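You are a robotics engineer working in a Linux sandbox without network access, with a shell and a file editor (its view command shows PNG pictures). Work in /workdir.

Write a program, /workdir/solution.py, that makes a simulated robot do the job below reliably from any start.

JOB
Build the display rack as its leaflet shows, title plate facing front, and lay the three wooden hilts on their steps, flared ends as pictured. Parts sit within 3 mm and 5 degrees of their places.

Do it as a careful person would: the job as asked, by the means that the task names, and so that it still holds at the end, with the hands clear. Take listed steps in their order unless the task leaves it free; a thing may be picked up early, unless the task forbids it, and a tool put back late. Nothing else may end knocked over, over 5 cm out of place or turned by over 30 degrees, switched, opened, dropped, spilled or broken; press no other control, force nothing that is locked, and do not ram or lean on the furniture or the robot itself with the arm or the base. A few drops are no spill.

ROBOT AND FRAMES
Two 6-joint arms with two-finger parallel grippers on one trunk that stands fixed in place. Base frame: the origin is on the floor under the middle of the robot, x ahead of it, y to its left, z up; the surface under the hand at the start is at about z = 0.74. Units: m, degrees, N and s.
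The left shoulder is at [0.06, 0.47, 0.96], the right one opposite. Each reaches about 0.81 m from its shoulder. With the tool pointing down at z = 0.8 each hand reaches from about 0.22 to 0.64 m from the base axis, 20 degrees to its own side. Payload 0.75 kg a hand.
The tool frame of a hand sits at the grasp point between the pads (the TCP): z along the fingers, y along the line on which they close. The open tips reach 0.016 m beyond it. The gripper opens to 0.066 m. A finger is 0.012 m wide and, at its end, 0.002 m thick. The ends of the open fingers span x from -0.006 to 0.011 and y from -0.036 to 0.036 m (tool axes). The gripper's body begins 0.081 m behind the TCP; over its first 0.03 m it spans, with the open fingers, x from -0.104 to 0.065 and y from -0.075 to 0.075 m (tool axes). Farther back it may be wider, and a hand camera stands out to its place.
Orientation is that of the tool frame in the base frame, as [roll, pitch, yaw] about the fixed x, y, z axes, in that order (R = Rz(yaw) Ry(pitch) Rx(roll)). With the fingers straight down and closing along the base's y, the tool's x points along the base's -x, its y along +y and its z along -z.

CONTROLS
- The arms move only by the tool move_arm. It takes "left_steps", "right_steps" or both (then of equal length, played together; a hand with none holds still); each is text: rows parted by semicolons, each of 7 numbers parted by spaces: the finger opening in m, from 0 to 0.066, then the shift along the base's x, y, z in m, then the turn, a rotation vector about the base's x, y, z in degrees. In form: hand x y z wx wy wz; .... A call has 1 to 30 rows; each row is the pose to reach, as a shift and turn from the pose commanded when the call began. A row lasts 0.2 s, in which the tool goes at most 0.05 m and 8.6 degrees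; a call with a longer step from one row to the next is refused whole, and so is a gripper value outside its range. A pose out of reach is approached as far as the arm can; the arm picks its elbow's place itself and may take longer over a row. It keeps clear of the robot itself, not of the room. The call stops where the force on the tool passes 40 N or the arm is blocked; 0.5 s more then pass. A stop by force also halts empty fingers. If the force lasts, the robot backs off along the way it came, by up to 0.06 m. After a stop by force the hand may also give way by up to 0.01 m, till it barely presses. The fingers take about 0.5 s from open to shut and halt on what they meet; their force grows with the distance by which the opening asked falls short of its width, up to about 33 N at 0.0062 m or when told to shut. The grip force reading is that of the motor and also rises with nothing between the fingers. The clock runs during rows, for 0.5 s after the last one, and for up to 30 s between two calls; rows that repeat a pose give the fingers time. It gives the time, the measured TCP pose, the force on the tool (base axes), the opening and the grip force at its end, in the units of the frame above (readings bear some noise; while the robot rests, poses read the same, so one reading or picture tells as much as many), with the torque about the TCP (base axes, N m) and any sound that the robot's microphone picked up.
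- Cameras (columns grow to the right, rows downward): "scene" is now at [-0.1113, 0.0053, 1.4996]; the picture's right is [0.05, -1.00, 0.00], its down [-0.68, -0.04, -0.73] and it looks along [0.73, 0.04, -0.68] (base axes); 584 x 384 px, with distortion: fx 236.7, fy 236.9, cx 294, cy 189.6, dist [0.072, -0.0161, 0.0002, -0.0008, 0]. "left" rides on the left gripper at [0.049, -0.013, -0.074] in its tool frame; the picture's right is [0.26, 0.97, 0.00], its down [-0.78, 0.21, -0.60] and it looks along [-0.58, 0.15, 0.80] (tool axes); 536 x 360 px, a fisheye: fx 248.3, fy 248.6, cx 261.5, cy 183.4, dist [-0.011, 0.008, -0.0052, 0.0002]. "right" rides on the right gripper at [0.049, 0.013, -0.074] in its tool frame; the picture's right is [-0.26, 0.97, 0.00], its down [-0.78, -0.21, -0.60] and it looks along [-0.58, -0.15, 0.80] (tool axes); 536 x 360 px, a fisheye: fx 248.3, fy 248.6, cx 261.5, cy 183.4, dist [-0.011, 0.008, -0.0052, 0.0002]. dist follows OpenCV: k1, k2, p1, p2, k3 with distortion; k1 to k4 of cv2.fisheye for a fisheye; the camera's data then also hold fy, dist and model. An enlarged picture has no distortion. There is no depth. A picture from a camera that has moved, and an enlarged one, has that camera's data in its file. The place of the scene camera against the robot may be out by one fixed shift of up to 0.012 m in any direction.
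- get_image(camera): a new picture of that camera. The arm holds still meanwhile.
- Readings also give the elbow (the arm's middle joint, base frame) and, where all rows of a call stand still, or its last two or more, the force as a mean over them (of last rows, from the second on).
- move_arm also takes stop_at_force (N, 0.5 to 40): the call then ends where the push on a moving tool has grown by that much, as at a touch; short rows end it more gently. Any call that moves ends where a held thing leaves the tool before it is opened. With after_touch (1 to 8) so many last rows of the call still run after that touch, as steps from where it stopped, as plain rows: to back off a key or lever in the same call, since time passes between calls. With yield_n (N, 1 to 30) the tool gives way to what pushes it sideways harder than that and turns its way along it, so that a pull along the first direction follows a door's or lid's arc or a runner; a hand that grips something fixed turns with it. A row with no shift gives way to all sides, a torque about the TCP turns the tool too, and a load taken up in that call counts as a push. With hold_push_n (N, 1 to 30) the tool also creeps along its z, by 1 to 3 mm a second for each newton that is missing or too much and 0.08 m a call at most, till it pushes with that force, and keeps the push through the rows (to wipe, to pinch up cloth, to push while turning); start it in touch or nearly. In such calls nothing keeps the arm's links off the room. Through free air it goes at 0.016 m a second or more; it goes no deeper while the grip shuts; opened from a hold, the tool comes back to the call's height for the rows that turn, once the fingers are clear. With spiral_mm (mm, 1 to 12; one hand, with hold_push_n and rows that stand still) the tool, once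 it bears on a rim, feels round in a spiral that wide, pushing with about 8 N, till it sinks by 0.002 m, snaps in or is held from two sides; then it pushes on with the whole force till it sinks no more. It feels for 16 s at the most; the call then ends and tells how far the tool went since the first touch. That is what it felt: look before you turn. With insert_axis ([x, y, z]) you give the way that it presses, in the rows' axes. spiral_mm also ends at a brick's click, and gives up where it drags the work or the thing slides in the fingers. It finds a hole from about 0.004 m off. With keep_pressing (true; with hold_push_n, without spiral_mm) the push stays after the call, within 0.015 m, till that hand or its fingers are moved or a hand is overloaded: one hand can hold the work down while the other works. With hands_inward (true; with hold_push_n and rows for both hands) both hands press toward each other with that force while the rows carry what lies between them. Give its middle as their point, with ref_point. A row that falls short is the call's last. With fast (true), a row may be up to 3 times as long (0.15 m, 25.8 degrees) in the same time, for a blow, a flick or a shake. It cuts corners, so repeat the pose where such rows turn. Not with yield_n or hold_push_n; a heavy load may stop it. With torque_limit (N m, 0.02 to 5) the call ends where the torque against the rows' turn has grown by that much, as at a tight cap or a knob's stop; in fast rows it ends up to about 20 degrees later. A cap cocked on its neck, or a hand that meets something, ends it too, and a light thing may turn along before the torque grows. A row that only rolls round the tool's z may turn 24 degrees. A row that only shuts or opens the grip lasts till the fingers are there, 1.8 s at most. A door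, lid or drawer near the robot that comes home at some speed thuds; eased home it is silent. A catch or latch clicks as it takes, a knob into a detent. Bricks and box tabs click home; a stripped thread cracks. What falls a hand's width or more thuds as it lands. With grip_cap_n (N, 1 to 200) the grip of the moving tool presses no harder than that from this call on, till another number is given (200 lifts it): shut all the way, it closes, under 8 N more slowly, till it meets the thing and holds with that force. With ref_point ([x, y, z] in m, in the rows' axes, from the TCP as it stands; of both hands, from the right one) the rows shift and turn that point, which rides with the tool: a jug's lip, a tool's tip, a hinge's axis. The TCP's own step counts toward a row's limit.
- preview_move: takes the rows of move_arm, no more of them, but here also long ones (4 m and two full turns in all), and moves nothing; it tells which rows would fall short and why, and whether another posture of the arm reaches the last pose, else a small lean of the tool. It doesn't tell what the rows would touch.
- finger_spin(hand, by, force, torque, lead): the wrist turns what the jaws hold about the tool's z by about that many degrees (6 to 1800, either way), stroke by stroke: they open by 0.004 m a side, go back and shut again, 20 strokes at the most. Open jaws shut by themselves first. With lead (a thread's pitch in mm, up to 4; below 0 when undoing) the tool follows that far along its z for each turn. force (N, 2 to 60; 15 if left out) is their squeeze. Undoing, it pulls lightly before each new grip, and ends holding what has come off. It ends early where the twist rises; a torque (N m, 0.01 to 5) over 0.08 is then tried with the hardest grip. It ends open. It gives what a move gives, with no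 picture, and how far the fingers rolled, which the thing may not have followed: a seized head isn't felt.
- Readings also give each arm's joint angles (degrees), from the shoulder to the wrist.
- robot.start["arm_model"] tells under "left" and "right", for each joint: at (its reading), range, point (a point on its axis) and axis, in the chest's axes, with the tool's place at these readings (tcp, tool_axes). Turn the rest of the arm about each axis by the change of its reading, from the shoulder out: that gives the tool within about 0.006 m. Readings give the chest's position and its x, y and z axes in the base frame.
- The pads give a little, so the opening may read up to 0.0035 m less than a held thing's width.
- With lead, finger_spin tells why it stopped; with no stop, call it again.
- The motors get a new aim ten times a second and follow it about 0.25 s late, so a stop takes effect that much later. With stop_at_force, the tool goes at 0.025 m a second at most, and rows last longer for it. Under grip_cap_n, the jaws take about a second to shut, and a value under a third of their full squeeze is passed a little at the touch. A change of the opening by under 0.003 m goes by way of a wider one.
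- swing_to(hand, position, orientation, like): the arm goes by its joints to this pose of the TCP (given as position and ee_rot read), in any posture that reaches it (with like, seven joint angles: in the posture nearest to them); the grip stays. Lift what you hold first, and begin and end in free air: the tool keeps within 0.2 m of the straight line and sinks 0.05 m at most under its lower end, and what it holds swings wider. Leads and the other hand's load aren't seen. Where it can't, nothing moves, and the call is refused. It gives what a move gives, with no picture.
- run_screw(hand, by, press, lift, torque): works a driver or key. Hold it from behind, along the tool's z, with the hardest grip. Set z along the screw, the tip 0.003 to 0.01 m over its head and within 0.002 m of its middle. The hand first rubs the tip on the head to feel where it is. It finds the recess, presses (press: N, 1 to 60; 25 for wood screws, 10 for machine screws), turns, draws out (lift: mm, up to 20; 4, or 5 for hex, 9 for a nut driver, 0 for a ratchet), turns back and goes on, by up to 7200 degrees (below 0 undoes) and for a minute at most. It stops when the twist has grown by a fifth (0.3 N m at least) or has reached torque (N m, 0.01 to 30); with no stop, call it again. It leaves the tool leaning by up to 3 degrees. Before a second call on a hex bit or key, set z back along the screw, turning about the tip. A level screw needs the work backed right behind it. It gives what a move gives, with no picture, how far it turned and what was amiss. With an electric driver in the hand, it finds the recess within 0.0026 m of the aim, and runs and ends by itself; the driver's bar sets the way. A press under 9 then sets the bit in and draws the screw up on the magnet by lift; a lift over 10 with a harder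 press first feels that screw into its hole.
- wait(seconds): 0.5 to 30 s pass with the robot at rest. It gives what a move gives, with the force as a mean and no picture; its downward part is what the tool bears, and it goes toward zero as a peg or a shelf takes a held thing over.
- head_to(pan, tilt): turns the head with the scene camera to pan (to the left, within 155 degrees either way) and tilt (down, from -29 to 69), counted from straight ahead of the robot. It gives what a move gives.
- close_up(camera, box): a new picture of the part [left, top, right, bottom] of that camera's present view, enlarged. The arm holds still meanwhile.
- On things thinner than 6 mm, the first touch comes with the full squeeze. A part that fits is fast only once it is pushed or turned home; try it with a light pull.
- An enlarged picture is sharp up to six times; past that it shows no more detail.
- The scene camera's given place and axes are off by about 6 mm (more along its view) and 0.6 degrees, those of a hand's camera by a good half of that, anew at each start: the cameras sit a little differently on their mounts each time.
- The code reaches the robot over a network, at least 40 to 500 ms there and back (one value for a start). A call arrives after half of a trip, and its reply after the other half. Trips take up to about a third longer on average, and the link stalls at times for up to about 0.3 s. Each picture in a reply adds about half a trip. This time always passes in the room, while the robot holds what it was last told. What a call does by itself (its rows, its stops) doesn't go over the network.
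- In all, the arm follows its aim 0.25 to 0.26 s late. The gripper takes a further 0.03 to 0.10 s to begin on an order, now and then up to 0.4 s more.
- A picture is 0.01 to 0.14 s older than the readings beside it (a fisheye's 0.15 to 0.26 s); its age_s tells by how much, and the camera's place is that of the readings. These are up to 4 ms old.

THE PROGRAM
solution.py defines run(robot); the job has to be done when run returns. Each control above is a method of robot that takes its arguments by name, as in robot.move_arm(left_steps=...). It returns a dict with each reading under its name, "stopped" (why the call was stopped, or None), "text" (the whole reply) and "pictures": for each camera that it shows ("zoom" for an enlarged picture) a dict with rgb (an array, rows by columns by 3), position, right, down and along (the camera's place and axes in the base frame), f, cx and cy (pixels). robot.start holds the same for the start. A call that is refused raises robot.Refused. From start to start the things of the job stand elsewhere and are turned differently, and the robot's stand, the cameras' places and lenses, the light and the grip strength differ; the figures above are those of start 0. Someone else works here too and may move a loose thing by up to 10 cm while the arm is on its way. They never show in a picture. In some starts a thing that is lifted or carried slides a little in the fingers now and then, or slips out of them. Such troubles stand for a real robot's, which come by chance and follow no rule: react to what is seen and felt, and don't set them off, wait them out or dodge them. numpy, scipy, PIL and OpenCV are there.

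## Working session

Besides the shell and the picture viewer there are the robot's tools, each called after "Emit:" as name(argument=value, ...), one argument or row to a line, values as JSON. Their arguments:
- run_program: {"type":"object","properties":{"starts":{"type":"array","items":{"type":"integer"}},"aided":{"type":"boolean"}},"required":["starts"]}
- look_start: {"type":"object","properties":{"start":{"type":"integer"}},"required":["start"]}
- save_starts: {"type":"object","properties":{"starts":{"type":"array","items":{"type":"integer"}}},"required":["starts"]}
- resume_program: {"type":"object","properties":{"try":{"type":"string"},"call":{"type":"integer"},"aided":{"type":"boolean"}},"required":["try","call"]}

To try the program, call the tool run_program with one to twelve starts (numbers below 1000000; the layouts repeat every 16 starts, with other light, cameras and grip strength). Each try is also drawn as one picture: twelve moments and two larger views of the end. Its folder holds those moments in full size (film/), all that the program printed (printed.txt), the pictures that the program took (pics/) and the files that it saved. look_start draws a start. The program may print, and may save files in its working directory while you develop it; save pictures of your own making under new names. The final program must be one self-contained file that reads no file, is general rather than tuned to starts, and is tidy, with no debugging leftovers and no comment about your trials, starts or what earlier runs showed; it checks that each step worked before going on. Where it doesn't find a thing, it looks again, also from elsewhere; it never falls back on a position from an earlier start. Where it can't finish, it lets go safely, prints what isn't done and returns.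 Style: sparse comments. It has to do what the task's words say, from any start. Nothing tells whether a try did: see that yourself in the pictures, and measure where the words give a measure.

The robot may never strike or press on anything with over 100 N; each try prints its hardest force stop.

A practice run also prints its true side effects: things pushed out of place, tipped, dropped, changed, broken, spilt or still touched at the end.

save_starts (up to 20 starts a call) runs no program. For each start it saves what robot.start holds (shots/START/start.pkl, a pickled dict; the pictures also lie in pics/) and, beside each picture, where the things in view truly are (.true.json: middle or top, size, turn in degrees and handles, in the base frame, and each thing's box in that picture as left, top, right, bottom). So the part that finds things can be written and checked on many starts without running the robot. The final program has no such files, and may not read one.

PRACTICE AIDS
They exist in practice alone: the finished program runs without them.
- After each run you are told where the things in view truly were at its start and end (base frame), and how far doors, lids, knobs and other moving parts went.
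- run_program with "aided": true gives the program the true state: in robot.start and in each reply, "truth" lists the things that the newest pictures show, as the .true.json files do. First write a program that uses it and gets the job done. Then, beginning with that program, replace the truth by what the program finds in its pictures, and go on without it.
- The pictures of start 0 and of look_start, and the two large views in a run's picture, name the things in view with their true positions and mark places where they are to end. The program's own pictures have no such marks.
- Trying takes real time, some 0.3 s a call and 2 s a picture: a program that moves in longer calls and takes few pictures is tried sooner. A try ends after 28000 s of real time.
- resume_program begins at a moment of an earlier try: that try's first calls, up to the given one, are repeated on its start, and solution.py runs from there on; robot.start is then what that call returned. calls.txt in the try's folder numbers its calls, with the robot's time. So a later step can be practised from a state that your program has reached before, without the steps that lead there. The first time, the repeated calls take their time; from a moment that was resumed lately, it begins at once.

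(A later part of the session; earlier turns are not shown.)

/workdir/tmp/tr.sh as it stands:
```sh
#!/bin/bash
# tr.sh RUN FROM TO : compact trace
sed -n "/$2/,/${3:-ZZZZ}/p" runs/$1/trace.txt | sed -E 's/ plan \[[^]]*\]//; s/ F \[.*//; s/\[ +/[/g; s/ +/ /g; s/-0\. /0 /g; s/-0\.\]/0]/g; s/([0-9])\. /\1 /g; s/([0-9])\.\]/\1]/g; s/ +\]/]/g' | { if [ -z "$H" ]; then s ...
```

Emit:
run_program(
  starts=[50,55,49,54],
)

```text
start 50: the program ran to its end; ended at 1693 s after 807 calls; force stops 0; side effects: none; picture: runs/028_start50/film.png
truly, at the start (base frame, m): stepped upright middle [0.463, 0.125, 0.805], turned -90.0 degrees; stepped upright middle [0.463, 0.195, 0.805], turned -90.0 degrees; oak tie rail middle [0.518, -0.395, 0.769], turned -90.0 degrees; locking peg middle [0.238, 0.316, 0.782], turned -163.0 degrees; locking peg middle [0.459, 0.236, 0.782], turned -32.0 degrees; hilt saddle middle [0.413, 0.325, 0.767], turned 94.0 degrees; hilt saddle middle [0.235, 0.196, 0.767], turned -179.0 degrees; hilt saddle middle [0.577, 0.317, 0.767], turned -135.0 degrees; hilt saddle middle [0.282, 0.066, 0.76], turned 97.0 degrees; hilt saddle middle [0.601, 0.164, 0.767], turned -86.0 degrees; hilt saddle middle [0.332, 0.296, 0.767], turned 96.0 degrees; brass title plate middle [0.253, -0.09, 0.767], turned -90.0 degrees; cream wooden hilt middle [0.358, -0.4, 0.774], turned -90.0 degrees; red wooden hilt middle [0.433, -0.4, 0.774], turned -90.0 degrees; brown wooden hilt middle [0.283, -0.4, 0.774], turned -90.0 degrees; walnut plinth middle [0.405, -0.09, 0.761], turned -90.0 degrees
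truly, at the end (base frame, m): stepped upright middle [0.419, -0.16, 0.808], turned -90.0 degrees; stepped upright middle [0.419, -0.02, 0.808], turned -90.0 degrees; oak tie rail middle [0.466, -0.089, 0.817], turned -90.0 degrees; locking peg middle [0.466, -0.18, 0.834], turned -86.0 degrees; locking peg middle [0.466, 0.002, 0.834], turned -171.0 degrees; hilt saddle middle [0.369, -0.16, 0.805], turned 90.0 degrees; hilt saddle middle [0.469, -0.019, 0.865], turned -90.0 degrees; hilt saddle middle [0.419, -0.019, 0.835], turned -90.0 degrees; hilt saddle middle [0.469, -0.16, 0.865], turned -90.0 degrees; hilt saddle middle [0.369, -0.019, 0.805], turned -90.0 degrees; hilt saddle middle [0.419, -0.16, 0.835], turned 90.0 degrees; brass title plate middle [0.322, -0.09, 0.778], turned -90.0 degrees; cream wooden hilt middle [0.369, -0.089, 0.826], turned -90.0 degrees; red wooden hilt middle [0.419, -0.091, 0.856], turned -90.0 degrees; brown wooden hilt middle [0.469, -0.089, 0.886], turned -90.0 degrees; folded blue t-shirt middle [0.505, 0.537, 0.771], turned -89.0 degrees
The rack is built.
R upR: H 1/1 | L upR: 1/1 | rail: 1/1 s 1/1 N | R peg: H 1/1 | L peg: s 1/1 | R3: H 1/1 | R2: H s 1/1 | R1: H 1/1 | L3: 1/1 | L2: 1/1 | L1: 1/1 | title plate: s s 2/2 | cream hilt: 0/0 0/0 | red hilt: moved 0/0 | brown hilt: 0/0
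calls 807 sim 1671 real 3246 cpu 567

start 55: the program ran to its end; ended at 3319 s after 1256 calls; force stops 0; side effects: none; picture: runs/028_start55/film.png
truly, at the start (base frame, m): stepped upright middle [0.513, 0.175, 0.805], turned -90.0 degrees; stepped upright middle [0.513, 0.245, 0.805], turned -90.0 degrees; oak tie rail middle [0.568, -0.345, 0.769], turned -90.0 degrees; locking peg middle [0.614, 0.225, 0.782], turned 99.0 degrees; locking peg middle [0.395, 0.152, 0.782], turned -22.0 degrees; hilt saddle middle [0.431, 0.418, 0.748], turned 64.0 degrees; hilt saddle middle [0.281, 0.197, 0.767], turned -51.0 degrees; hilt saddle middle [0.328, 0.143, 0.768], turned -9.0 degrees; hilt saddle middle [0.335, 0.337, 0.767], turned 88.0 degrees; hilt saddle middle [0.638, 0.295, 0.767], turned 95.0 degrees; hilt saddle middle [0.657, 0.219, 0.767], turned 31.0 degrees; brass title plate middle [0.303, -0.04, 0.767], turned -90.0 degrees; cream wooden hilt middle [0.408, -0.35, 0.774], turned -90.0 degrees; red wooden hilt middle [0.483, -0.35, 0.774], turned -90.0 degrees; brown wooden hilt middle [0.333, -0.35, 0.774], turned -90.0 degrees; walnut plinth middle [0.455, -0.04, 0.761], turned -90.0 degrees
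truly, at the end (base frame, m): stepped upright middle [0.469, 0.031, 0.808], turned -90.0 degrees; stepped upright middle [0.468, -0.11, 0.808], turned -90.0 degrees; oak tie rail middle [0.516, -0.04, 0.817], turned -90.0 degrees; locking peg middle [0.516, 0.051, 0.834], turned 70.0 degrees; locking peg middle [0.515, -0.131, 0.834], turned 26.0 degrees; hilt saddle middle [0.468, -0.11, 0.835], turned -90.0 degrees; hilt saddle middle [0.518, 0.031, 0.865], turned 90.0 degrees; hilt saddle middle [0.518, -0.109, 0.865], turned -90.0 degrees; hilt saddle middle [0.418, -0.11, 0.805], turned 91.0 degrees; hilt saddle middle [0.468, 0.031, 0.835], turned 90.0 degrees; hilt saddle middle [0.739, 0.237, 0.76], turned 25.0 degrees; brass title plate middle [0.373, -0.039, 0.778], turned -90.0 degrees; cream wooden hilt middle [0.538, -0.408, 0.767], turned -90.0 degrees; red wooden hilt middle [0.468, -0.04, 0.856], turned -90.0 degrees; brown wooden hilt middle [0.518, -0.042, 0.886], turned -90.0 degrees; walnut plinth middle [0.456, -0.04, 0.761], turned -90.0 degrees
left saddle of step 1: no hand gets at the saddle
left saddle of step 1: no hand gets at the saddle
left saddle of step 1: no saddle is to be found
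left saddle of step 1: no saddle is to be found
Traceback (most recent call last):
  File "solution.py", line 2640, in run
    try: _run(robot)
         ~~~~^^^^^^^
  File "solution.py", line 2478, in run
    job.work()
    ~~~~~~~~^^
  File "solution.py", line 2453, in work
    self.review(goal)
    ~~~~~~~~~~~^^^^^^
  File "solution.py", line 2457, in review
    part = goal.reopen()
  File "solution.py", line 1572, in reopen
    part.placed = False
    ^^^^^^^^^^^
AttributeError: 'NoneType' object has no attribute 'placed' and no __dict__ for setting new attributes

R upR: H s 1/1 | L upR: 1/1 | rail: 1/1 s s s 2/6 N | R peg: s 1/1 | L peg: s 1/1 | R3: 1/1 | R2: H s 1/1 | R1: H 1/1 | L3: s 1/1 | L2: s 1/1 | L1: SEARCH moved moved T SEARCH T SEARCH moved SEARCH moved SEARCH T SEARCH T FAILED | title plate: 1/1 | cream hilt: 0/0 0/0 0/0 0/0 0/0 0/0 0/0 moved 0/0 0/0 moved 0/0 0/0 T FAILED PUT | red hilt: 0/0 | brown hilt: 0/0
calls 1256 sim 3317 real 6823 cpu 2355

start 49: the program ran to its end; ended at 1770 s after 1010 calls; force stops 0; side effects: none; picture: runs/028_start49/film.png
truly, at the start (base frame, m): stepped upright middle [0.513, 0.225, 0.805], turned -90.0 degrees; stepped upright middle [0.513, 0.295, 0.805], turned -90.0 degrees; oak tie rail middle [0.615, -0.359, 0.759], turned -44.0 degrees; locking peg middle [0.66, 0.275, 0.782], turned -118.0 degrees; locking peg middle [0.614, 0.29, 0.782], turned -1.0 degrees; hilt saddle middle [0.351, 0.307, 0.767], turned 170.0 degrees; hilt saddle middle [0.307, 0.403, 0.767], turned 70.0 degrees; hilt saddle middle [0.449, 0.425, 0.767], turned -119.0 degrees; hilt saddle middle [0.654, 0.337, 0.767], turned 129.0 degrees; hilt saddle middle [0.302, 0.153, 0.767], turned 149.0 degrees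; hilt saddle middle [0.532, 0.411, 0.767], turned -62.0 degrees; brass title plate middle [0.303, 0.01, 0.767], turned -90.0 degrees; cream wooden hilt middle [0.408, -0.3, 0.774], turned -90.0 degrees; red wooden hilt middle [0.483, -0.3, 0.774], turned -90.0 degrees; brown wooden hilt middle [0.333, -0.3, 0.774], turned -90.0 degrees; walnut plinth middle [0.455, 0.01, 0.761], turned -90.0 degrees
truly, at the end (base frame, m): stepped upright middle [0.469, -0.061, 0.808], turned -90.0 degrees; stepped upright middle [0.469, 0.079, 0.808], turned -90.0 degrees; oak tie rail middle [0.516, 0.01, 0.817], turned 90.0 degrees; locking peg middle [0.42, 0.348, 0.762], turned -11.0 degrees; locking peg middle [0.516, -0.081, 0.834], turned -170.0 degrees; hilt saddle middle [0.519, 0.079, 0.865], turned -90.0 degrees; hilt saddle middle [0.419, -0.061, 0.805], turned -90.0 degrees; hilt saddle middle [0.469, -0.061, 0.835], turned 90.0 degrees; hilt saddle middle [0.419, 0.079, 0.805], turned 90.0 degrees; hilt saddle middle [0.519, -0.061, 0.865], turned 90.0 degrees; hilt saddle middle [0.469, 0.079, 0.835], turned 90.0 degrees; brass title plate middle [0.373, 0.01, 0.778], turned -90.0 degrees; cream wooden hilt middle [0.419, 0.01, 0.826], turned -90.0 degrees; red wooden hilt middle [0.469, 0.008, 0.856], turned -90.0 degrees; brown wooden hilt middle [0.519, 0.01, 0.886], turned -90.0 degrees
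left peg: the peg doesn't go in
left peg: the peg doesn't go in
left peg: the peg doesn't go in
left peg: the peg doesn't go in
The rack is built.
R upR: s 2/2 | L upR: 1/1 | rail: s 1/1 1/1 N | R peg: H 1/1 | L peg: s s 2/2 T T PUT SEARCH s s s T T FAILED PUT | R3: 1/1 | R2: s s 1/1 | R1: 1/1 | L3: 1/1 | L2: moved SEARCH s 1/1 | L1: 1/1 | title plate: s s 1/1 | cream hilt: 0/0 | red hilt: 0/0 | brown hilt: 0/0
calls 1010 sim 1754 real 4019 cpu 801

start 54: the program ran to its end; ended at 1469 s after 836 calls; force stops 0; side effects: none; picture: runs/028_start54/film.png
truly, at the start (base frame, m): stepped upright middle [0.463, 0.275, 0.805], turned -90.0 degrees; stepped upright middle [0.463, 0.345, 0.805], turned -90.0 degrees; oak tie rail middle [0.518, -0.245, 0.769], turned -90.0 degrees; locking peg middle [0.575, 0.372, 0.782], turned -151.0 degrees; locking peg middle [0.481, 0.442, 0.782], turned 106.0 degrees; hilt saddle middle [0.244, 0.439, 0.767], turned -88.0 degrees; hilt saddle middle [0.418, 0.379, 0.767], turned 82.0 degrees; hilt saddle middle [0.329, 0.464, 0.767], turned 147.0 degrees; hilt saddle middle [0.445, 0.471, 0.767], turned 0.0 degrees; hilt saddle middle [0.271, 0.219, 0.767], turned -143.0 degrees; hilt saddle middle [0.232, 0.285, 0.768], turned 88.0 degrees; brass title plate middle [0.253, 0.06, 0.767], turned -90.0 degrees; cream wooden hilt middle [0.358, -0.25, 0.774], turned -90.0 degrees; red wooden hilt middle [0.433, -0.25, 0.774], turned -90.0 degrees; brown wooden hilt middle [0.283, -0.25, 0.774], turned -90.0 degrees; walnut plinth middle [0.406, 0.06, 0.761], turned -90.0 degrees
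truly, at the end (base frame, m): stepped upright middle [0.418, -0.01, 0.808], turned -90.0 degrees; stepped upright middle [0.418, 0.13, 0.808], turned -90.0 degrees; oak tie rail middle [0.465, 0.06, 0.817], turned -90.0 degrees; locking peg middle [0.465, 0.151, 0.834], turned 76.0 degrees; locking peg middle [0.465, -0.031, 0.834], turned -179.0 degrees; hilt saddle middle [0.418, -0.01, 0.835], turned 90.0 degrees; hilt saddle middle [0.468, 0.131, 0.865], turned 90.0 degrees; hilt saddle middle [0.468, -0.009, 0.865], turned -90.0 degrees; hilt saddle middle [0.368, -0.01, 0.805], turned -90.0 degrees; hilt saddle middle [0.418, 0.13, 0.835], turned 90.0 degrees; hilt saddle middle [0.368, 0.13, 0.805], turned -90.0 degrees; brass title plate middle [0.322, 0.061, 0.778], turned -90.0 degrees; cream wooden hilt middle [0.368, 0.059, 0.826], turned -90.0 degrees; red wooden hilt middle [0.418, 0.06, 0.856], turned -90.0 degrees; brown wooden hilt middle [0.468, 0.06, 0.886], turned -90.0 degrees
title plate: the title plate doesn't go in
The rack is built.
R upR: 1/1 | L upR: s 1/1 | rail: s 1/1 s s 1/1 N | R peg: H s 1/1 | L peg: SEARCH s 1/1 | R3: s 1/1 | R2: 1/1 | R1: s 1/1 | L3: s 1/1 | L2: 1/1 | L1: 1/1 | title plate: s s s s s s T s s 1/1 | cream hilt: 0/0 0/0 | red hilt: moved 0/0 | brown hilt: 0/0
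calls 836 sim 1451 real 3126 cpu 577
```

```bash
cd /workdir && W=220 tmp/tr.sh 028_start55 '===== left saddle of step 1' '===== title' | head -120
```

```text
===== left saddle of step 1 609
 search 609 left saddle of step 1
 hunt 5.1s [('saddle', 0.75, [202, 259, 15], 0)]
-- state 616 left saddle of step 1 t=1146
 look 619 l q0.62/347 cam [-0.5 1 -0.1] | saddle m0.02 0.08/64 [0.9 -6.4 -0.2 1.5 0.1 1.1]
 hunt 8.8s [('saddle', 0.79, [228, 262, 16], 8)]
 NOT AS EXPECTED 0.02074529356970821
-- state 619 left saddle of step 1 t=1166
 look 621 l q0.54/237 cam [-1 1.2 0.8] | saddle m0.00 0.00/63 [0 0 0 0 0 0]
 hunt 1.1s [('saddle', 0.75, [284, 277, 8], 90)]
 NOT AS EXPECTED 0.0
-- state 621 left saddle of step 1 t=1178
 TROUBLE 621 no hand gets at the saddle [24.9, 29.8]
 search 621 left saddle of step 1
 hunt 6.8s []
 hunt 91.7s [('saddle', 0.68, [282, 277, 8], 90)]
-- state 629 left saddle of step 1 t=1189
 TROUBLE 629 no hand gets at the saddle [24.9, 29.8]
 search 629 left saddle of step 1
 hunt 7.2s []
 hunt 123.4s [('saddle', 0.67, [257, 277, 20], 97)]
-- state 635 left saddle of step 1 t=1189
 look 637 l q0.29/115 cam [0.2 -0.5 0] | saddle m0.21 0.23/83 [2.2 0 3.1 -3.6 4.1 1]
 hunt 8.5s []
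 NOT AS EXPECTED 0.20753828351372694
 search 637 left saddle of step 1
 hunt 6.7s []
 hunt 103.2s []
 look 647 l q0.71/598 cam [0 0.7 1]
 hunt 0.6s []
 look 649 l q0.80/262 cam [-0.9 0.7 0.7]
 hunt 19.2s []
 look 651 l q0.62/794 cam [-1.1 1 0.9]
 hunt 6.4s []
 look 654 l q0.72/728 cam [-0.4 -0.4 0.3]
 hunt 0.7s []
 look 656 l q0.75/434 cam [-0.6 -0.4 0.4]
 hunt 55.1s [('saddle', 0.55, [56, 452, 11], 161)]
-- state 656 left saddle of step 1 t=1371
 look 659 l q0.37/174 cam [-0.3 0.1 1.5] | saddle m0.03 0.09/86 [-4.3 -1.8 -3.5 2.7 2.2 1.5]
 hunt 37.4s []
 NOT AS EXPECTED 0.027587243976132634
 search 659 left saddle of step 1
 hunt 10.6s []
 hunt 154.5s []
 look 669 l q0.74/437 cam [-0.5 0 -0.1]
 hunt 48.1s []
 look 672 l q0.80/267 cam [-0.7 1.2 0.5]
 hunt 21.5s []
 look 675 l q0.71/723 cam [-0.3 -0.6 0.2]
 hunt 0.8s []
 look 678 l q0.71/611 cam [-0.3 0.9 1.1]
 hunt 0.9s []
 look 681 l q0.72/375 cam [0.7 0.2 0.3]
 hunt 41.6s []
 look 683 l q0.77/504 cam [-0.2 -0.7 -0.3]
 hunt 39.9s []
 look 685 l q0.62/1107 cam [-1.2 0 0.3]
 hunt 0.5s []
 look 689 l q0.63/778 cam [-1.1 1.1 0.3]
 hunt 7.8s []
 look 692 l q0.73/535 cam [-1.4 0.7 0.3]
 hunt 39.0s []
 look 695 r q0.69/1053 cam [-0.8 -0.3 -0.7]
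 hunt 10.1s []
 look 699 r q0.65/757 cam [-0.8 -0.3 -1.1]
 hunt 0.9s []
 look 701 r q0.65/681 cam [0.1 0.1 0.1]
 hunt 42.0s []
 look 703 r q0.63/583 cam [0.3 -1.4 -1.3]
 hunt 0.9s []
 look 705 r q0.59/704 cam [-0.6 0.2 -1]
 hunt 0.8s []
 look 708 r q0.68/658 cam [0 -0.1 -0.3]
 hunt 38.3s []
 look 710 r q0.69/290 cam [0.8 -0.6 -0.4]
 hunt 8.8s []
 look 712 r q0.65/274 cam [-1.2 -0.5 -1.2]
 hunt 18.5s []
 look 714 r q0.62/291 cam [0.8 -0.1 0.7]
 hunt 54.7s []
 TROUBLE 714 no saddle is to be found [65.9, 66.0]
 search 714 left saddle of step 1
 hunt 7.2s []
 hunt 93.0s []
 look 723 l q0.74/437 cam [-0.6 -0.3 0.4]
 hunt 26.9s []
 look 726 l q0.80/268 cam [-0.9 1.5 0.7]
 hunt 11.8s []
 look 729 l q0.71/717 cam [-0.5 -0.5 0]
 hunt 0.5s []
 look 732 l q0.71/608 cam [-0.4 0.8 0.8]
 hunt 0.5s []
 look 735 l q0.71/371 cam [0.6 0.5 0.3]
 hunt 27.8s []
 look 737 l q0.76/510 cam [-0.4 -0.8 -0.4]
 hunt 28.9s []
 look 739 l q0.61/1112 cam [-1.3 0.1 0.4]
 hunt 0.6s []
 look 743 l q0.63/770 cam [-1.1 1 0.5]
 hunt 7.4s []
 look 746 l q0.73/533 cam [-1.3 0.6 0.8]
 hunt 31.2s []
 look 749 r q0.68/1059 cam [-0.6 -0.4 -0.9]
 hunt 10.8s []
 look 753 r q0.64/767 cam [-1 -0.9 -1]
 hunt 0.6s []
 look 755 r q0.66/670 cam [0.5 -0.2 0]
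 hunt 38.6s []
 look 757 r q0.64/580 cam [0.8 -1.6 -1.5]
 hunt 0.7s []
 look 759 r q0.60/698 cam [-0.5 0 -1.3]
 hunt 0.6s []
 look 762 r q0.68/669 cam [0.1 0.3 -0.5]
 hunt 34.5s []
 look 764 r q0.68/289 cam [1 -0.7 -0.4]
 hunt 6.2s []
 look 766 r q0.66/270 cam [-0.9 -0.1 -0.6]
 hunt 15.4s []
 look 768 r q0.59/290 cam [0.6 0.1 0.9]
```

```bash
cd /workdir && W=220 tmp/tr.sh 028_start49 '===== rail' '===== right saddle of step 3' | grep -v 'look [0-9]* [lr] q[^|]*$' | head -220
```

```text
===== rail 107
-- state 107 rail t=210
 look 110 r q0.80/282 cam [-0.8 0.2 0.6] | rail m0.84 0.84/148 [-0.3 0.3 -0.5 -0.1 -0.1 -0.1]
 look 112 r q0.78/267 cam [-0.7 1 0.6] | rail m0.78 0.78/156 [-0.1 0.1 -0.1 -0.1 -0.2 -0.1]
 close_on 112 right rail tilt 15 az -44 camz -0.6 at [60 0 0] w 24 centre [160.3 -370 6.2]
 closed 116 width 23.0 off [1.32 0.16 -0.57 0.08 -0.02 0.17]
 look 119 r q0.69/254 cam [-0.6 0.1 1] | rail m0.65 0.65/150 [0.4 -0.6 0.8 0.1 0.1 0.6]
-- state 119 rail t=238
 set_in 119 rail right tilt 13 az 90 camz -0.7 [34 47 61 12 64 -59]
 look 124 r q0.64/387 0.84/773 0.72/933 cam [-0.4 -1 1.3] | rail m0.75 0.69/153 0.83/162 0.74/90 [-0.5 -0.4 -2.2 -0.3 2.7 -0.6]| host 0.76/474 [13.7 70.7 19.4] roll 0.4
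 shifted in hand m0.75 [-0.5 -0.4 -2.2 -0.3 2.7 -0.6]
 look 129 r q0.61/426 0.84/793 0.72/913 cam [0.2 -0.4 0.5] | rail m0.72 0.64/154 0.80/197 0.71/68 [0.1 0 0.3 0 0.3 -0.1]| host 0.76/475 [13.7 70.6 19.4] roll 0.4
 inch 130 h 4.5->4.5 aim [0 0 -0.8] err [-0.1 0 -0.6] rot [-0.2 -0.5 0.2]
 inch 131 h 2.0->2.6 aim [0 0 -0.2] err [-0.5 0 -0.8] rot [-0.2 -0.4 0.1]
 PUSH 132 h -4.0->-2.4 aim [0 0 0] err [0.7 0 -1.3] rot [-0.2 -0.4 0.1]
 PUSH 133 h -6.5->-4.1 aim [0 0 0] err [0.8 0 -0.7] rot [-0.2 -0.4 0.1]
 STIR 134 h -7.2 err [0.8 0 0.1]
 PUSH 135 h -9.0->-8.5 aim [0 0 0] err [0 0 -0.9] rot [-0.2 -0.2 0.1]
 PUSH 136 h -12.0->-12.1 aim [0 0 0] err [0 0 -0.8] rot [-0.2 -0.2 0]
 look 139 r q0.61/465 0.83/764 0.71/901 cam [-0.1 -0.3 0] | rail m0.72 0.66/146 0.77/169 0.72/58 [-0.1 -0.1 -0.3 0 0 0]| host 0.76/476 [13.7 70.6 19.3] roll 0.4
 slide 140 h 149.5->149.4 aim [0 0 -0.2] err [1.1 0 0.1] rot [-0.1 -0.2 0.1]
 slide 141 h 137.4->138.5 aim [0.4 0 0] err [-0.1 0 0.7] rot [-0.2 -0.2 0]
 slide 142 h 126.5->125.5 aim [0.1 0 0.3] err [0.2 0 0.4] rot [-0.3 -0.3 0.1]
 look 145 r q0.62/402 0.82/779 0.70/950 cam [-0.5 -0.7 -0.1] | rail m0.69 0.68/135 0.72/189 0.64/119 [0.4 0 -0.5 0.1 0 0.1]| host 0.77/478 [13.7 70.4 19.2] roll 0.3
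 slide 146 h 113.8->114.3 aim [0.1 0 -0.2] err [-0.2 0 0] rot [0 -0.1 0.2]
 slide 147 h 102.3->102.3 aim [0 0 -0.1] err [0.5 0 -0.2] rot [-0.1 -0.1 0.2]
 slide 148 h 90.3->90.3 aim [0.2 0 -0.2] err [-0.2 0 0.2] rot [-0.1 -0.1 0.1]
 look 151 r q0.63/359 0.82/786 0.72/933 cam [0 0.4 -0.4] | rail m0.73 0.64/126 0.75/203 0.80/113 [-0.1 -0.3 -0.4 -0.3 0.1 -0.1]| host 0.77/482 [13.7 70.4 19.3] roll 0.3
 slide 152 h 78.5->79.2 aim [0 0 -0.3] err [0.2 0 -0.4] rot [-0.1 -0.2 0]
 slide 153 h 67.2->67.6 aim [0 0 -0.3] err [-0.1 0 0] rot [-0.3 -0.1 0]
 slide 154 h 55.6->54.4 aim [0 0 -0.1] err [0 0 -0.1] rot [-0.4 -0.2 0.1]
 look 157 r q0.69/385 0.83/789 0.71/903 cam [0.3 0.4 0.2] | rail m0.76 0.59/114 0.81/205 0.88/83 [-0.2 0 0.4 -0.2 -0.3 0]| host 0.77/483 [13.6 70.5 19.5] roll 0.3
 slide 158 h 46.0->46.0 aim [-0.1 0 0] err [-0.1 0 0.3] rot [-0.5 -0.2 0.1]
 look 161 r q0.70/374 0.82/788 0.69/889 cam [0.2 0.2 -0.1] | rail m0.74 0.58/111 0.78/205 0.88/72 [0 0 0.1 -0.3 0 0]| host 0.75/486 [13.5 70.6 19.7] roll 0.3
 home 161 True [-0.37 -0.15 -0.11 -0.71 -0.43 0.07] w 23.0
 look 167 r q0.74/552 0.83/864 0.72/949 cam [0.7 1.1 -0.8] | rail m0.82 0.85/103 0.79/281 0.87/107 [-0.2 -0.2 -0.4 -0.3 -2.7 0]| host 0.77/517 [13.5 70.6 19.7] roll 0.4
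 result [-0.35 -0.28 -0.42 1.91 -0.74 0] merit 0.82
-- state 167 rail t=312
 look 169 r q0.73/589 cam [0.3 -0.4 -0.7] | rail m0.79 0.79/125 [0.3 0.3 -0.3 1.3 -0.2 0.1]
 look 171 r q0.69/545 cam [0.3 -0.3 -0.6] | rail m0.69 0.69/128 [0 0.1 0 -0.4 -0.1 0]
 close_on 171 right rail tilt 15 az 91 camz -0.6 at [-60 0 0] w 24 centre [59.7 -68.2 64.7]
 closed 175 width 23.0 off [1 0.88 0.2 0.12 -0.17 -0.02]
 look 178 r q0.72/371 0.86/820 0.68/690 cam [0.1 0.2 -0.1] | rail m0.77 0.62/108 0.83/169 0.87/68 [0.2 -0.2 0.4 -0.8 0.1 -0.1]| host 0.76/487 [13.5 70.6 19.8] roll 0.4
-- state 178 rail t=326
 set_in 178 rail right tilt 15 az 93 camz -0.6 [35 50 56 14 65 -59]
 look 183 r q0.72/371 0.86/825 0.68/684 cam [0.1 0.3 -0.2] | rail m0.78 0.64/105 0.83/175 0.87/63 [0.1 0.2 0.1 -0.4 -0.1 0.1]| host 0.76/488 [13.4 70.6 19.9] roll 0.4
 inch 184 h 4.5->4.6 aim [-0.2 0 0] err [0.1 0 0.1] rot [0.1 -0.3 0.1]
 inch 185 h 2.0->1.5 aim [-0.1 0 0] err [-0.4 0 -0.1] rot [0.2 -0.2 0.1]
 PUSH 186 h -4.2->-4.4 aim [-0.3 0 0] err [0 0 0.2] rot [0.2 -0.3 0.1]
 PUSH 187 h -6.7->-6.6 aim [-0.3 0 0] err [-0.3 0 0.3] rot [0.1 -0.2 0.1]
 PUSH 188 h -9.2->-8.4 aim [-0.3 0 0] err [-0.5 0 -0.1] rot [0 -0.2 0.1]
 look 191 r q0.71/381 0.86/798 0.69/681 cam [0.3 0.2 -0.1] | rail m0.75 0.62/100 0.80/159 0.87/56 [0 -0.2 -0.2 -0.1 0.1 -0.1]| host 0.77/482 [13.4 70.7 19.8] roll 0.3
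 home 191 True [-0.37 -0.66 -0.14 -0.08 -0.41 -0.06] w 23.0
 look 197 r q0.73/573 0.87/804 0.69/733 cam [0 0.7 -0.3] | rail m0.84 0.81/116 0.83/165 0.89/87 [0.3 -0.1 -0.5 -0.3 0 0.1]| host 0.76/516 [13.1 70.6 19.7] roll 0.3
 result [-0.11 -0.27 -0.63 -0.05 -0.66 0.01] merit 0.84
-- state 197 rail t=348
 nudge 197 short 46.8
 prod right tilt 50 az 90 camz -0.8
 look 202 r q0.65/615 0.86/804 0.68/717 cam [-0.8 1.2 -0.2] | rail m0.81 0.82/119 0.81/165 0.80/90 [-0.1 -0.1 -0.1 0.2 0.2 -0.2]| host 0.76/513 [13.1 70.6 19.8] roll 0.3 SHORT 46.76
 look 206 r q0.61/574 0.86/804 0.69/715 cam [0.3 -0.2 0.5] | rail m0.82 0.85/107 0.81/165 0.81/90 [0 -0.1 -0.1 0.1 0.1 0]| host 0.76/509 [13.1 70.6 19.8] roll 0.3 SHORT 46.73
 look 211 r q0.64/539 0.85/804 0.69/704 cam [-0.4 1.2 0] | rail m0.82 0.86/97 0.80/165 0.83/78 [-0.2 -0.3 0.1 0 0 0.3]| host 0.76/509 [13.2 70.6 19.8] roll 0.3 SHORT 37.75
 look 216 r q0.65/549 0.85/815 0.69/697 cam [-0.3 1.2 0.3] | rail m0.79 0.87/89 0.75/178 0.81/69 [0.1 0.2 0.1 0 -0.1 -0.1]| host 0.77/522 [13.2 70.6 19.9] roll 0.3 SHORT 27.25
 look 221 r q0.66/534 0.84/824 0.69/695 cam [-0.2 1 0.5] | rail m0.77 0.87/85 0.73/189 0.79/68 [0.3 0.1 -0.1 0 0 0]| host 0.76/523 [13.2 70.5 19.9] roll 0.3 SHORT 18.12
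 look 226 r q0.65/549 0.83/876 0.70/692 cam [-0.2 1.1 0.3] | rail m0.78 0.85/78 0.75/218 0.83/61 [0.4 0.3 0.4 -0.1 -0.2 -0.3]| host 0.77/522 [13.2 70.5 19.9] roll 0.3 SHORT 8.41
 look 231 r q0.64/555 0.83/883 0.69/692 cam [-0.3 1.1 0.3] | rail m0.79 0.83/78 0.76/225 0.82/61 [-0.4 0 0 -0.1 0 0]| host 0.76/527 [13.3 70.5 19.9] roll 0.3 SHORT 5.09
 look 236 r q0.64/542 0.83/885 0.69/687 cam [-0.3 1.2 0.1] | rail m0.79 0.83/82 0.76/230 0.82/60 [0 0 0.1 -0.1 -0.1 0.2]| host 0.76/507 [13.2 70.5 19.9] roll 0.3 SHORT 4.43
 prod inch 238 want 1.66 got [0.09 2.59 -0.2]
 prod inch 239 want 0.17 got [0.01 0.31 -0.09]
 look 243 r q0.65/550 0.83/885 0.70/690 cam [-0.2 1 0.4] | rail m0.79 0.81/74 0.77/234 0.84/58 [0 0 0 0 0 0]| host 0.77/524 [13.2 70.5 19.9] roll 0.3 SHORT 0.12
 result [-0.08 -0.12 -0.5 -0.07 -0.55 0]
===== right peg 245
-- state 245 right peg t=423
 look 249 l q0.79/373 cam [0.6 0.6 0.1] | peg m0.80 0.80/49 [0.1 -0.1 0 -0.1 0.7 0]
 look 251 l q0.80/325 cam [1 0.4 -0.5] | peg m0.83 0.83/51 [-0.1 0 0.1 0 0.1 0]
 close_on 251 left peg tilt 44 az 30 camz -1.0 at [1 0 52] w 14.8 centre [158.6 280 30]
 closed 255 width 13.0 off [1.57 -0.43 1.43 0.29 -0.26 -0.38]
 look 258 l q0.76/319 cam [1.4 0.5 -0.3] | peg m0.62 0.67/23 [0.6 1.3 0.1 1.3 0 -0.1]
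-- state 258 right peg t=457
 hand_over 258 [-104 -39 109] tilt 75 az -107 camz -0.6
 look 262 l q0.61/583 cam [1 -1 0.2] | peg m0.38 0.43/22 [0 -0.3 0.1 -0.2 0.2 0]
 look 264 r q0.67/699 cam [0.7 0.3 -1] | peg m0.46 0.53/61 [1.1 -0.7 -0.8 0.5 0.1 0]
 look 266 r q0.65/645 cam [0.2 -0.5 -0.1] | peg m0.60 0.61/77 [-0.1 -0.2 0.1 0.3 0.1 0]
 close_on 266 right peg tilt 72 az 109 camz 0.3 at [-1 -1 36] w 11.3 centre [-91 -25.9 131.4]
 closed 270 width 11.5 off [1.24 -0.28 -0.72 0.26 0.03 -0.11]
 look 276 r q0.64/651 cam [-0.1 -0.1 0.4] | peg m0.61 0.68/77 [0 -0.2 -0.4 -0.3 -0.6 0]
-- state 276 right peg t=504
 set_in 276 right peg right tilt 90 az 60 camz 0.6 [30 49 104 148 67 -167]
 look 280 r q0.79/140 0.81/673 0.72/903 cam [-0.3 0.4 -0.5] | peg m0.81 0.88/78 0.73/54 0.79/64 [0.1 0 0.2 -0.2 -0.2 0]| host 0.78/521 [13.7 -69.8 19.6] roll -0.4
 look 285 r q0.72/273 0.83/614 0.71/814 cam [0.1 0.7 -0.1] | peg m0.71 0.76/77 0.65/53 0.68/31 [-0.1 0 0 0 0.1 0]| host 0.78/579 [13.8 -69.7 19.6] roll -0.5
 inch 286 h 4.5->4.1 aim [0 -0.8 0] err [-0.2 0.6 0] rot [-0.3 0.1 -0.2]
 inch 287 h 2.0->1.5 aim [0 -0.2 0] err [-0.3 0.5 0] rot [-0.4 0.1 -0.1]
 PUSH 288 h -4.5->-4.4 aim [0 0 0] err [0 1.4 0] rot [-0.2 -0.1 -0.2]
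 look 293 r q0.65/266 0.84/531 0.71/741 cam [-0.1 0.7 -0.3] | peg m0.61 0.65/45 0.50/28 0.66/20 [-0.1 0.1 0.1 0.4 0.7 0]| host 0.78/559 [13.7 -69.5 19.5] roll -0.5
 home 293 True [0.11 0.15 0.76 -0.64 0.16 -0.32] w 11.5
 look 299 r q0.67/263 0.82/672 0.68/762 cam [-0.1 0.8 -0.6] | peg m0.72 0.63/56 0.73/52 0.95/16 [-0.3 -0.3 -0.5 0.6 -0.3 0]| host 0.76/610 [13.8 -69.8 19.4] roll -0.3
 result [0.14 0.1 0.04 -0.16 0.56 -0.34] merit 0.72
===== left peg 299
-- state 299 left peg t=530
 look 302 l q0.76/196 cam [1.4 0.2 -0.4] | peg m0.80 0.80/65 [0.4 -0.3 0.3 0.1 0.4 0]
 look 304 l q0.74/144 cam [1.1 0.4 0] | peg m0.79 0.79/46 [-0.2 0.3 -0.1 0 0.2 0]
 close_on 304 left peg tilt 45 az 15 camz -1.0 at [1 0 36] w 11.3 centre [204.8 265 30.1]
 closed 308 width 12.3 off [0.49 -0.6 0 0.05 -0.15 -0.01]
 look 311 l q0.69/227 cam [1.4 0 0.1] | peg m0.76 0.76/28 [-0.3 0 -0.1 0.6 0 0]
-- state 311 left peg t=557
 set_in 311 left peg left tilt 45 az -90 camz -1.0 [26 42 79 53 50 87]
 look 316 l q0.68/519 0.83/801 0.76/1211 cam [0.4 -1.2 0.4] | peg m0.75 0.76/30 0.79/63 0.69/61 [0.1 -0.4 0.2 -0.9 -0.2 -0.1]| host 0.79/503 [13.7 -70 19.3] roll -0.2
 look 321 l q0.75/551 0.82/799 0.77/1164 cam [0.9 -1.2 0.8] | peg m0.67 0.67/29 0.77/62 0.43/25 [0.2 -0.3 0.1 -0.5 -0.1 -0.1]| host 0.80/482 [13.6 -70 19.2] roll -0.3
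 inch 322 h 4.5->4.9 aim [0.4 0.7 0] err [1.3 0.2 0] rot [-0.3 -0.3 0.3]
 inch 323 h 2.0->1.4 aim [0.1 0.2 0] err [-0.9 0.2 0] rot [-0.2 -0.1 0.2]
 PUSH 324 h -4.5->-0.1 aim [0 0 0] err [-0.1 -1.2 0] rot [-0.6 -0.3 0.3]
 STIR 325 h -0.6 err [1 -1.5 0]
 look 330 l q0.74/550 0.83/755 0.77/1186 cam [1.1 -1.3 0.9] | peg m0.61 0.64/30 0.72/61 0.37/28 [0.5 0.2 0.1 0.8 -1.6 0]| host 0.81/439 [13.5 -69.9 19.2] roll -0.2
 shifted in hand m0.61 [0.5 0.2 0.1 0.8 -1.6 0]
 inch 331 h 4.5->4.2 aim [0.4 0.7 0] err [1.5 0.3 0] rot [1.2 0.8 0.2]
 inch 332 h 2.0->2.1 aim [0.1 0.2 0] err [2.4 0.1 0] rot [1.3 0.9 0.1]
 PUSH 333 h -4.5->0.0 aim [0 0 0] err [2.6 -1.1 0] rot [1 0.5 0.3]
 STIR 334 h -4.8 err [0.9 0.5 0]
 look 339 l q0.74/585 0.82/661 0.80/1125 cam [0.6 -0.7 0.2] | peg m0.53 0.38/32 0.74/38 0.36/15 [-0.1 0.2 -0.5 0.3 0 0]| host 0.81/453 [13.5 -69.9 19.1] roll -0.2
 home 339 True [0.41 -0.06 0.77 -0.06 1.29 0.62] w 11.8
 look 345 l q0.72/603 0.82/785 0.78/1165 cam [1.3 -1.5 -0.3] | peg m0.65 0.52/43 0.92/43 0.87/16 [2.3 0.6 -1 -0.8 0.2 0]| host 0.80/505 [13.5 -69.9 19.2] roll -0.2
 result [0.41 3.31 0.1 -0.19 0.6 0.5] merit 0.65
-- state 345 left peg t=617
 look 348 l q0.70/229 cam [0.5 -0.8 0.3] | peg m0.79 0.79/52 [-2.9 0.1 0.5 -0.3 4.1 0]
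 look 351 l q0.64/258 cam [-0.5 -0.9 -0.3] | peg m0.63 0.78/48 [0.5 -0.1 0.1 0.1 0.3 0]
 close_on 351 left peg tilt 94 az -89 camz 0.6 at [-1 0 36] w 11.3 centre [60.1 87 82.1]
 closed 355 width 11.8 off [1 0.08 -0.01 0.11 0.16 -0.13]
 look 358 l q0.79/122 cam [-0.7 0.6 1.6] | peg m0.12 0.76/75 [2.3 0.1 0.2 1.5 -3.3 0]
 shifted in hand m0.17 [3.4 0.2 -0.1 1.8 -4.7 0]
-- state 358 left peg t=649
 set_in 358 left peg left tilt 95 az -90 camz 0.6 [21 61 79 108 80 -141]
 look 362 l q0.82/132 0.82/744 0.78/1116 cam [0.4 -1 0.5] | peg m0.66 0.78/82 0.82/59 0.58/58 [0.1 0 -0.1 -0.6 0.6 0]| host 0.86/391 [13.4 -70 19.2] roll -0.2
 look 367 l q0.69/231 0.82/721 0.77/1028 cam [0 -1.1 0.9] | peg m0.63 0.64/80 0.82/55 0.61/49 [0.1 0.1 0 0 -0.1 0]| host 0.86/391 [13.5 -70.1 19.2] roll -0.2
 look 372 l q0.69/235 0.82/774 0.79/1021 cam [0.2 -0.9 0.1] | peg m0.64 0.65/80 0.80/56 0.59/48 [-0.2 -0.1 0.2 0 0 0]| host 0.88/434 [13.4 -70 19.1] roll -0.2
 look 377 l q0.72/232 0.83/795 0.78/1022 cam [0.1 -0.8 0.8] | peg m0.64 0.65/80 0.81/54 0.58/49 [0 0 0 0 0.1 0]| host 0.86/464 [13.4 -70 19.1] roll -0.3
 look 382 l q0.73/233 0.83/731 0.78/1020 cam [0 -1.1 0.3] | peg m0.65 0.65/79 0.79/52 0.61/48 [0 0 0 0.3 -0.1 0]| host 0.87/400 [13.4 -70 19.1] roll -0.2
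 look 387 l q0.72/233 0.83/726 0.79/1027 cam [0 -0.7 0.5] | peg m0.64 0.66/79 0.80/54 0.62/49 [-0.1 0 0.1 -0.1 0.4 0]| host 0.87/401 [13.4 -70 19.1] roll -0.2
 look 392 l q0.72/234 0.82/756 0.78/1032 cam [0 -1 0.4] | peg m0.63 0.64/79 0.78/52 0.62/49 [-0.1 0.1 0 0.3 0.4 0]| host 0.84/432 [13.4 -70.1 19.1] roll -0.2
 look 397 l q0.71/232 0.82/718 0.78/1029 cam [0 -1 0.6] | peg m0.61 0.65/79 0.78/53 0.62/49 [-0.2 -0.1 0.1 -0.1 0.7 0]| host 0.86/390 [13.4 -70.1 19.1] roll -0.2
 look 402 l q0.71/236 0.83/725 0.78/1035 cam [-0.1 -1 1] | peg m0.62 0.66/81 0.76/56 0.59/45 [-1 0 0.3 -0.4 5.5 -0.1]| host 0.86/391 [13.4 -70 19.1] roll -0.2
 shifted in hand m0.62 [-1 0 0.3 -0.4 5.5 -0.1]
 look 407 l q0.64/222 0.81/742 0.79/1062 cam [0.2 -1 1] | peg m0.68 0.67/81 0.79/59 0.68/49 [0.1 0.1 0 0.1 0.7 0]| host 0.87/405 [13.5 -70 19] roll -0.2
 TROUBLE 407 the peg doesn't go in [21.8, 11.8]
-- state 407 left peg t=706
 set_in 407 left peg left tilt 86 az -90 camz 0.5 [20 56 81 101 73 -136]
 look 411 l q0.74/236 0.82/748 0.78/1114 cam [0.8 -0.5 0.7] | peg m0.68 0.82/88 0.78/59 0.67/53 [-0.5 -0.4 1.5 -1.5 1.2 -0.2]| host 0.86/419 [13.5 -69.9 19.1] roll -0.1
 look 416 l q0.60/234 0.83/733 0.78/1064 cam [-0.1 -0.5 0.4] | peg m0.68 0.68/82 0.80/56 0.66/47 [0.1 0.1 0 0 0.1 0]| host 0.85/399 [13.5 -70 19] roll -0.2
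 look 421 l q0.64/238 0.81/770 0.78/1067 cam [-0.2 -0.6 0.6] | peg m0.64 0.68/82 0.78/55 0.66/47 [0.1 0 -0.1 0 0 0]| host 0.83/438 [13.5 -70.1 19] roll -0.2
 look 426 l q0.66/239 0.83/738 0.78/1074 cam [-0.4 -0.8 0.6] | peg m0.71 0.70/82 0.81/61 0.67/48 [-0.1 0 0 -0.1 0.2 0]| host 0.84/400 [13.5 -70 19] roll -0.2
 look 431 l q0.67/236 0.83/736 0.78/1075 cam [0 -1 0.5] | peg m0.68 0.69/82 0.78/58 0.66/48 [0.1 0 0 0 -0.1 0]| host 0.85/400 [13.6 -70 18.9] roll -0.2
 look 436 l q0.68/237 0.83/734 0.78/1072 cam [-0.1 -0.8 0.6] | peg m0.68 0.69/82 0.81/58 0.67/48 [0 0 0 0 0 0]| host 0.86/399 [13.6 -70 18.9] roll -0.2
 look 441 l q0.67/235 0.83/734 0.78/1073 cam [0 -0.8 0.6] | peg m0.66 0.69/81 0.78/56 0.66/48 [0 0 0 0 0.1 0]| host 0.86/400 [13.6 -70 18.9] roll -0.2
 look 446 l q0.67/229 0.83/734 0.78/1071 cam [0.3 -0.6 0.8] | peg m0.67 0.66/74 0.78/56 0.67/48 [0.1 0 -0.1 0 -0.1 0]| host 0.86/400 [13.6 -70 18.9] roll -0.2
 look 451 l q0.68/227 0.82/765 0.79/1071 cam [-0.1 -0.7 1] | peg m0.73 0.70/72 0.80/58 0.68/48 [-0.1 0 0 0 0.2 0]| host 0.83/430 [13.6 -70 18.9] roll -0.3
 look 456 l q0.66/227 0.81/738 0.78/1070 cam [0.1 -0.9 0.9] | peg m0.70 0.65/73 0.81/58 0.68/48 [0.2 0.1 -0.1 0.1 0 0]| host 0.86/399 [13.6 -70 18.8] roll -0.3
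 TROUBLE 456 the peg doesn't go in [21.8, 11.6]
 put_down 456
 search 459 left peg
 hunt 12.7s [('saddle', 0.77, [199, 327, 15], 0)]
 hunt 48.0s [('peg', 0.63, [59, 170, 15], 63)]
-- state 466 left peg t=780
 look 469 l q0.66/568 cam [0.7 -0.7 -0.2] | peg m0.76 0.76/74 [0 -1.7 0.7 -0.2 -0.7 0]
 look 471 l q0.60/549 cam [0.9 -0.9 -0.4] | peg m0.71 0.71/68 [0.1 0 -0.1 -0.1 0.2 0]
 close_on 471 left peg tilt 4 az 65 camz -0.8 at [1 0 36] w 11.3 centre [57.8 169.1 15.8]
 prod inch 475 want -4.46 got [4.94 -3.14 5.28]
 closed 476 width 12.2 off [2.71 -0.57 1.4 0.55 0.81 0.29]
 look 479 l q0.65/585 cam [0.7 -0.9 -1.1] | peg m0.76 0.76/48 [-0.7 -0.7 -1 -0.9 -0.9 0]
-- state 479 left peg t=831
 set_in 479 left peg left tilt 60 az -89 camz -0.9 [23 44 84 76 53 63]
 look 483 l q0.61/670 0.82/787 0.77/1236 cam [0.6 -1.5 0.6] | peg m0.74 0.69/48 0.79/65 0.74/60 [0 0 0 -0.3 -0.4 0]| host 0.81/542 [13.5 -70.1 19] roll -0.2
 look 488 l q0.62/672 0.81/789 0.78/1191 cam [1 -1.1 0] | peg m0.76 0.73/48 0.78/63 0.75/49 [-0.1 0 -0.2 0 0.1 0]| host 0.80/569 [13.5 -70.2 19] roll -0.3
 look 493 l q0.63/662 0.82/724 0.78/1219 cam [1 -1.2 -0.1] | peg m0.75 0.72/49 0.80/63 0.73/51 [0 0 0.1 -0.1 0 0]| host 0.82/544 [13.4 -70.1 19] roll -0.2
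 inch 494 h 4.5->14.6 aim [-0.4 0.7 0] err [4.8 -1.9 0] rot [-2 -1.1 -0.2]
 inch 495 h 2.0->13.8 aim [-0.1 0.2 0] err [5.7 -1.3 0] rot [-2.8 -1.8 -0.1]
 look 500 l q0.66/644 0.82/743 0.78/1136 cam [0.7 -0.9 -0.1] | peg m0.68 0.63/40 0.80/61 0.45/21 [-1.2 -0.2 1.4 -0.6 6.7 -0.1]| host 0.79/547 [13.4 -70.2 19.1] roll -0.2
 shifted in hand m0.68 [-1.2 -0.2 1.4 -0.6 6.7 -0.1]
 look 505 l q0.68/617 0.81/799 0.78/1180 cam [1.2 -1 0.1] | peg m0.64 0.58/41 0.78/61 0.38/24 [0.1 0 0.3 0 0.3 0]| host 0.79/535 [13.4 -70.3 19.1] roll -0.2
 inch 506 h 4.5->5.2 aim [0.3 -0.2 0] err [2.6 1.3 0] rot [-0.3 0 0.5]
 inch 507 h 2.0->1.4 aim [0.5 -0.7 0] err [-0.7 1.5 0] rot [-0.1 0 0.4]
 PUSH 508 h -4.5->0.2 aim [0.6 -0.8 0] err [-0.1 -0.5 0] rot [-0.7 -0.4 0.4]
 STIR 509 h -0.3 err [0.9 0 0]
 look 514 l q0.69/607 0.83/750 0.77/1204 cam [1 -0.7 0] | peg m0.67 0.75/43 0.75/57 0.30/22 [0.6 0.2 0 0.5 -2.4 0]| host 0.81/502 [13.4 -70.1 19.1] roll -0.1
 shifted in hand m0.67 [0.6 0.2 0 0.5 -2.4 0]
 look 519 l q0.67/608 0.82/762 0.77/1179 cam [0.9 -0.9 0.1] | peg m0.60 0.57/42 0.72/59 0.37/23 [0.2 -0.3 0 -0.6 -0.3 -0.1]| host 0.80/506 [13.4 -70.1 19] roll -0.1
 inch 520 h 4.5->5.1 aim [0.9 1.5 0] err [1.7 1.6 0] rot [0.3 -0.8 0.3]
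 inch 521 h 2.0->3.8 aim [1.2 1 0] err [1.7 0.4 0] rot [0.3 -1.1 0.3]
 PUSH 522 h -4.5->0.2 aim [1.3 0.8 0] err [0.3 -0.5 0] rot [-0.3 -1.2 0.5]
 STIR 523 h -0.6 err [2.2 2.1 0]
 look 528 l q0.68/604 0.81/760 0.78/1175 cam [1.1 -0.9 0.1] | peg m0.61 0.65/43 0.68/60 0.41/24 [0.1 0.2 0.1 0.6 -0.8 0]| host 0.81/507 [13.4 -70.1 19] roll -0.1
 inch 529 h 4.5->4.0 aim [-0.8 -1 0] err [0.9 1.9 0] rot [0.8 0.7 0]
 inch 530 h 2.0->1.9 aim [-0.5 -1.4 0] err [2.1 1.9 0] rot [0.9 0.6 0.2]
 look 535 l q0.68/596 0.82/764 0.77/1187 cam [1.1 -1.3 0.1] | peg m0.65 0.66/43 0.72/63 0.46/28 [0.1 -0.1 0 -0.2 -0.1 0]| host 0.81/508 [13.4 -70.1 19.1] roll -0.1
 inch 536 h 4.5->2.7 aim [-1.2 2.3 0] err [0.3 1 0] rot [0.3 -0.3 0.3]
 inch 537 h 2.0->1.0 aim [-1 1.8 0] err [0.2 0.5 0] rot [0.3 -0.3 0.2]
 PUSH 538 h -4.5->0.3 aim [-0.8 1.6 0] err [1.2 -1.4 0] rot [-0.1 -0.5 0.1]
 STIR 539 h -0.2 err [0.7 0.8 0]
 look 544 l q0.67/613 0.82/760 0.77/1173 cam [1.1 -1 0.1] | peg m0.60 0.62/46 0.70/58 0.36/23 [0.4 0.1 0.1 0 -1.3 0]| host 0.81/508 [13.4 -70.1 19] roll -0.2
 inch 545 h 4.5->2.8 aim [1.5 0 0] err [0.7 2.2 0] rot [1.6 0 0]
 inch 546 h 2.0->1.2 aim [1.8 -0.5 0] err [1.8 2.5 0] rot [1.7 0 0.1]
 TROUBLE 546 the peg doesn't go in [21.8, 11.9]
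-- state 546 left peg t=929
 set_in 546 left peg left tilt 58 az -89 camz -0.9 [24 45 82 73 53 68]
 look 550 l q0.63/634 0.83/780 0.77/1242 cam [0.4 -0.9 0] | peg m0.75 0.74/45 0.80/64 0.70/58 [0 0 0.1 -0.1 -0.1 0]| host 0.82/538 [13.4 -70.1 19.1] roll -0.2
 look 555 l q0.65/619 0.83/763 0.78/1200 cam [0.8 -1 0.1] | peg m0.75 0.76/45 0.79/59 0.70/49 [0 0 0 -0.1 0.1 0]| host 0.82/537 [13.4 -70.1 19] roll -0.1
 inch 556 h 4.5->16.6 aim [-0.4 0.7 0] err [3.1 -2.1 0] rot [-2.7 -1.3 0.4]
 inch 557 h 2.0->16.4 aim [-0.1 0.2 0] err [3.7 -1.8 0] rot [-3.6 -2 0.6]
 look 562 l q0.65/636 0.79/802 0.78/1204 cam [1 -1 -0.1] | peg m0.74 0.73/47 0.81/63 0.67/50 [-0.2 0.2 0.1 1.1 0.2 0]| host 0.80/567 [13.3 -70.1 19] roll -0.2
 look 567 l q0.65/631 0.81/791 0.79/1203 cam [0.9 -1 0.1] | peg m0.75 0.75/47 0.78/62 0.71/49 [0 0 0 0 0.1 0]| host 0.82/605 [13.4 -70.2 19] roll -0.2
 inch 568 h 4.5->16.1 aim [-0.3 1.4 0] err [3 -1.6 0] rot [-2.5 -1.1 0]
 inch 569 h 2.0->15.1 aim [0 0.9 0] err [4.1 -0.6 0] rot [-3.2 -1.6 0.1]
 look 574 l q0.65/633 0.82/717 0.78/1195 cam [1.1 -1 -0.1] | peg m0.74 0.75/45 0.80/58 0.66/48 [-0.7 -0.1 0.7 -0.7 3 0]| host 0.82/535 [13.3 -70.2 19] roll -0.1
 shifted in hand m0.74 [-0.7 -0.1 0.7 -0.7 3 0]
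 look 579 l q0.67/591 0.81/730 0.79/1202 cam [1 -0.8 -0.2] | peg m0.75 0.76/43 0.79/63 0.68/48 [0 -0.1 0.2 -0.1 0.3 0]| host 0.83/515 [13.4 -70.2 19] roll -0.1
 look 584 l q0.66/584 0.82/774 0.78/1206 cam [1 -0.8 -0.1] | peg m0.74 0.74/43 0.80/64 0.65/48 [0.1 0 0.1 0 0.1 0]| host 0.82/513 [13.3 -70.2 19] roll -0.1
 inch 585 h 4.5->16.8 aim [0.9 1.5 0] err [2.5 -4.1 0] rot [-2.2 -1.3 0.9]
 inch 586 h 2.0->16.4 aim [1.2 1 0] err [3.1 -3 0] rot [-3 -2 0.4]
 look 591 l q0.65/598 0.82/769 0.78/1205 cam [1.1 -1 -0.1] | peg m0.72 0.75/44 0.78/59 0.63/48 [0 0 0.4 0.1 0.2 0]| host 0.82/517 [13.2 -70.2 19] roll -0.1
 inch 592 h 4.5->17.0 aim [-0.8 -1 0] err [4.7 -2.4 0] rot [-2.6 -1.5 0.6]
 inch 593 h 2.0->16.8 aim [-0.5 -1.4 0] err [4.7 -1.9 0] rot [-3.7 -1.9 0.9]
 look 598 l q0.67/587 0.82/771 0.78/1207 cam [0.9 -1 0] | peg m0.74 0.75/48 0.79/63 0.66/48 [0.2 0.1 0.2 0.1 -1 0]| host 0.82/514 [13.3 -70.1 19] roll -0.1
 inch 599 h 4.5->17.0 aim [-1.2 2.3 0] err [3.3 -4 0] rot [-1.5 -1.3 0.1]
```

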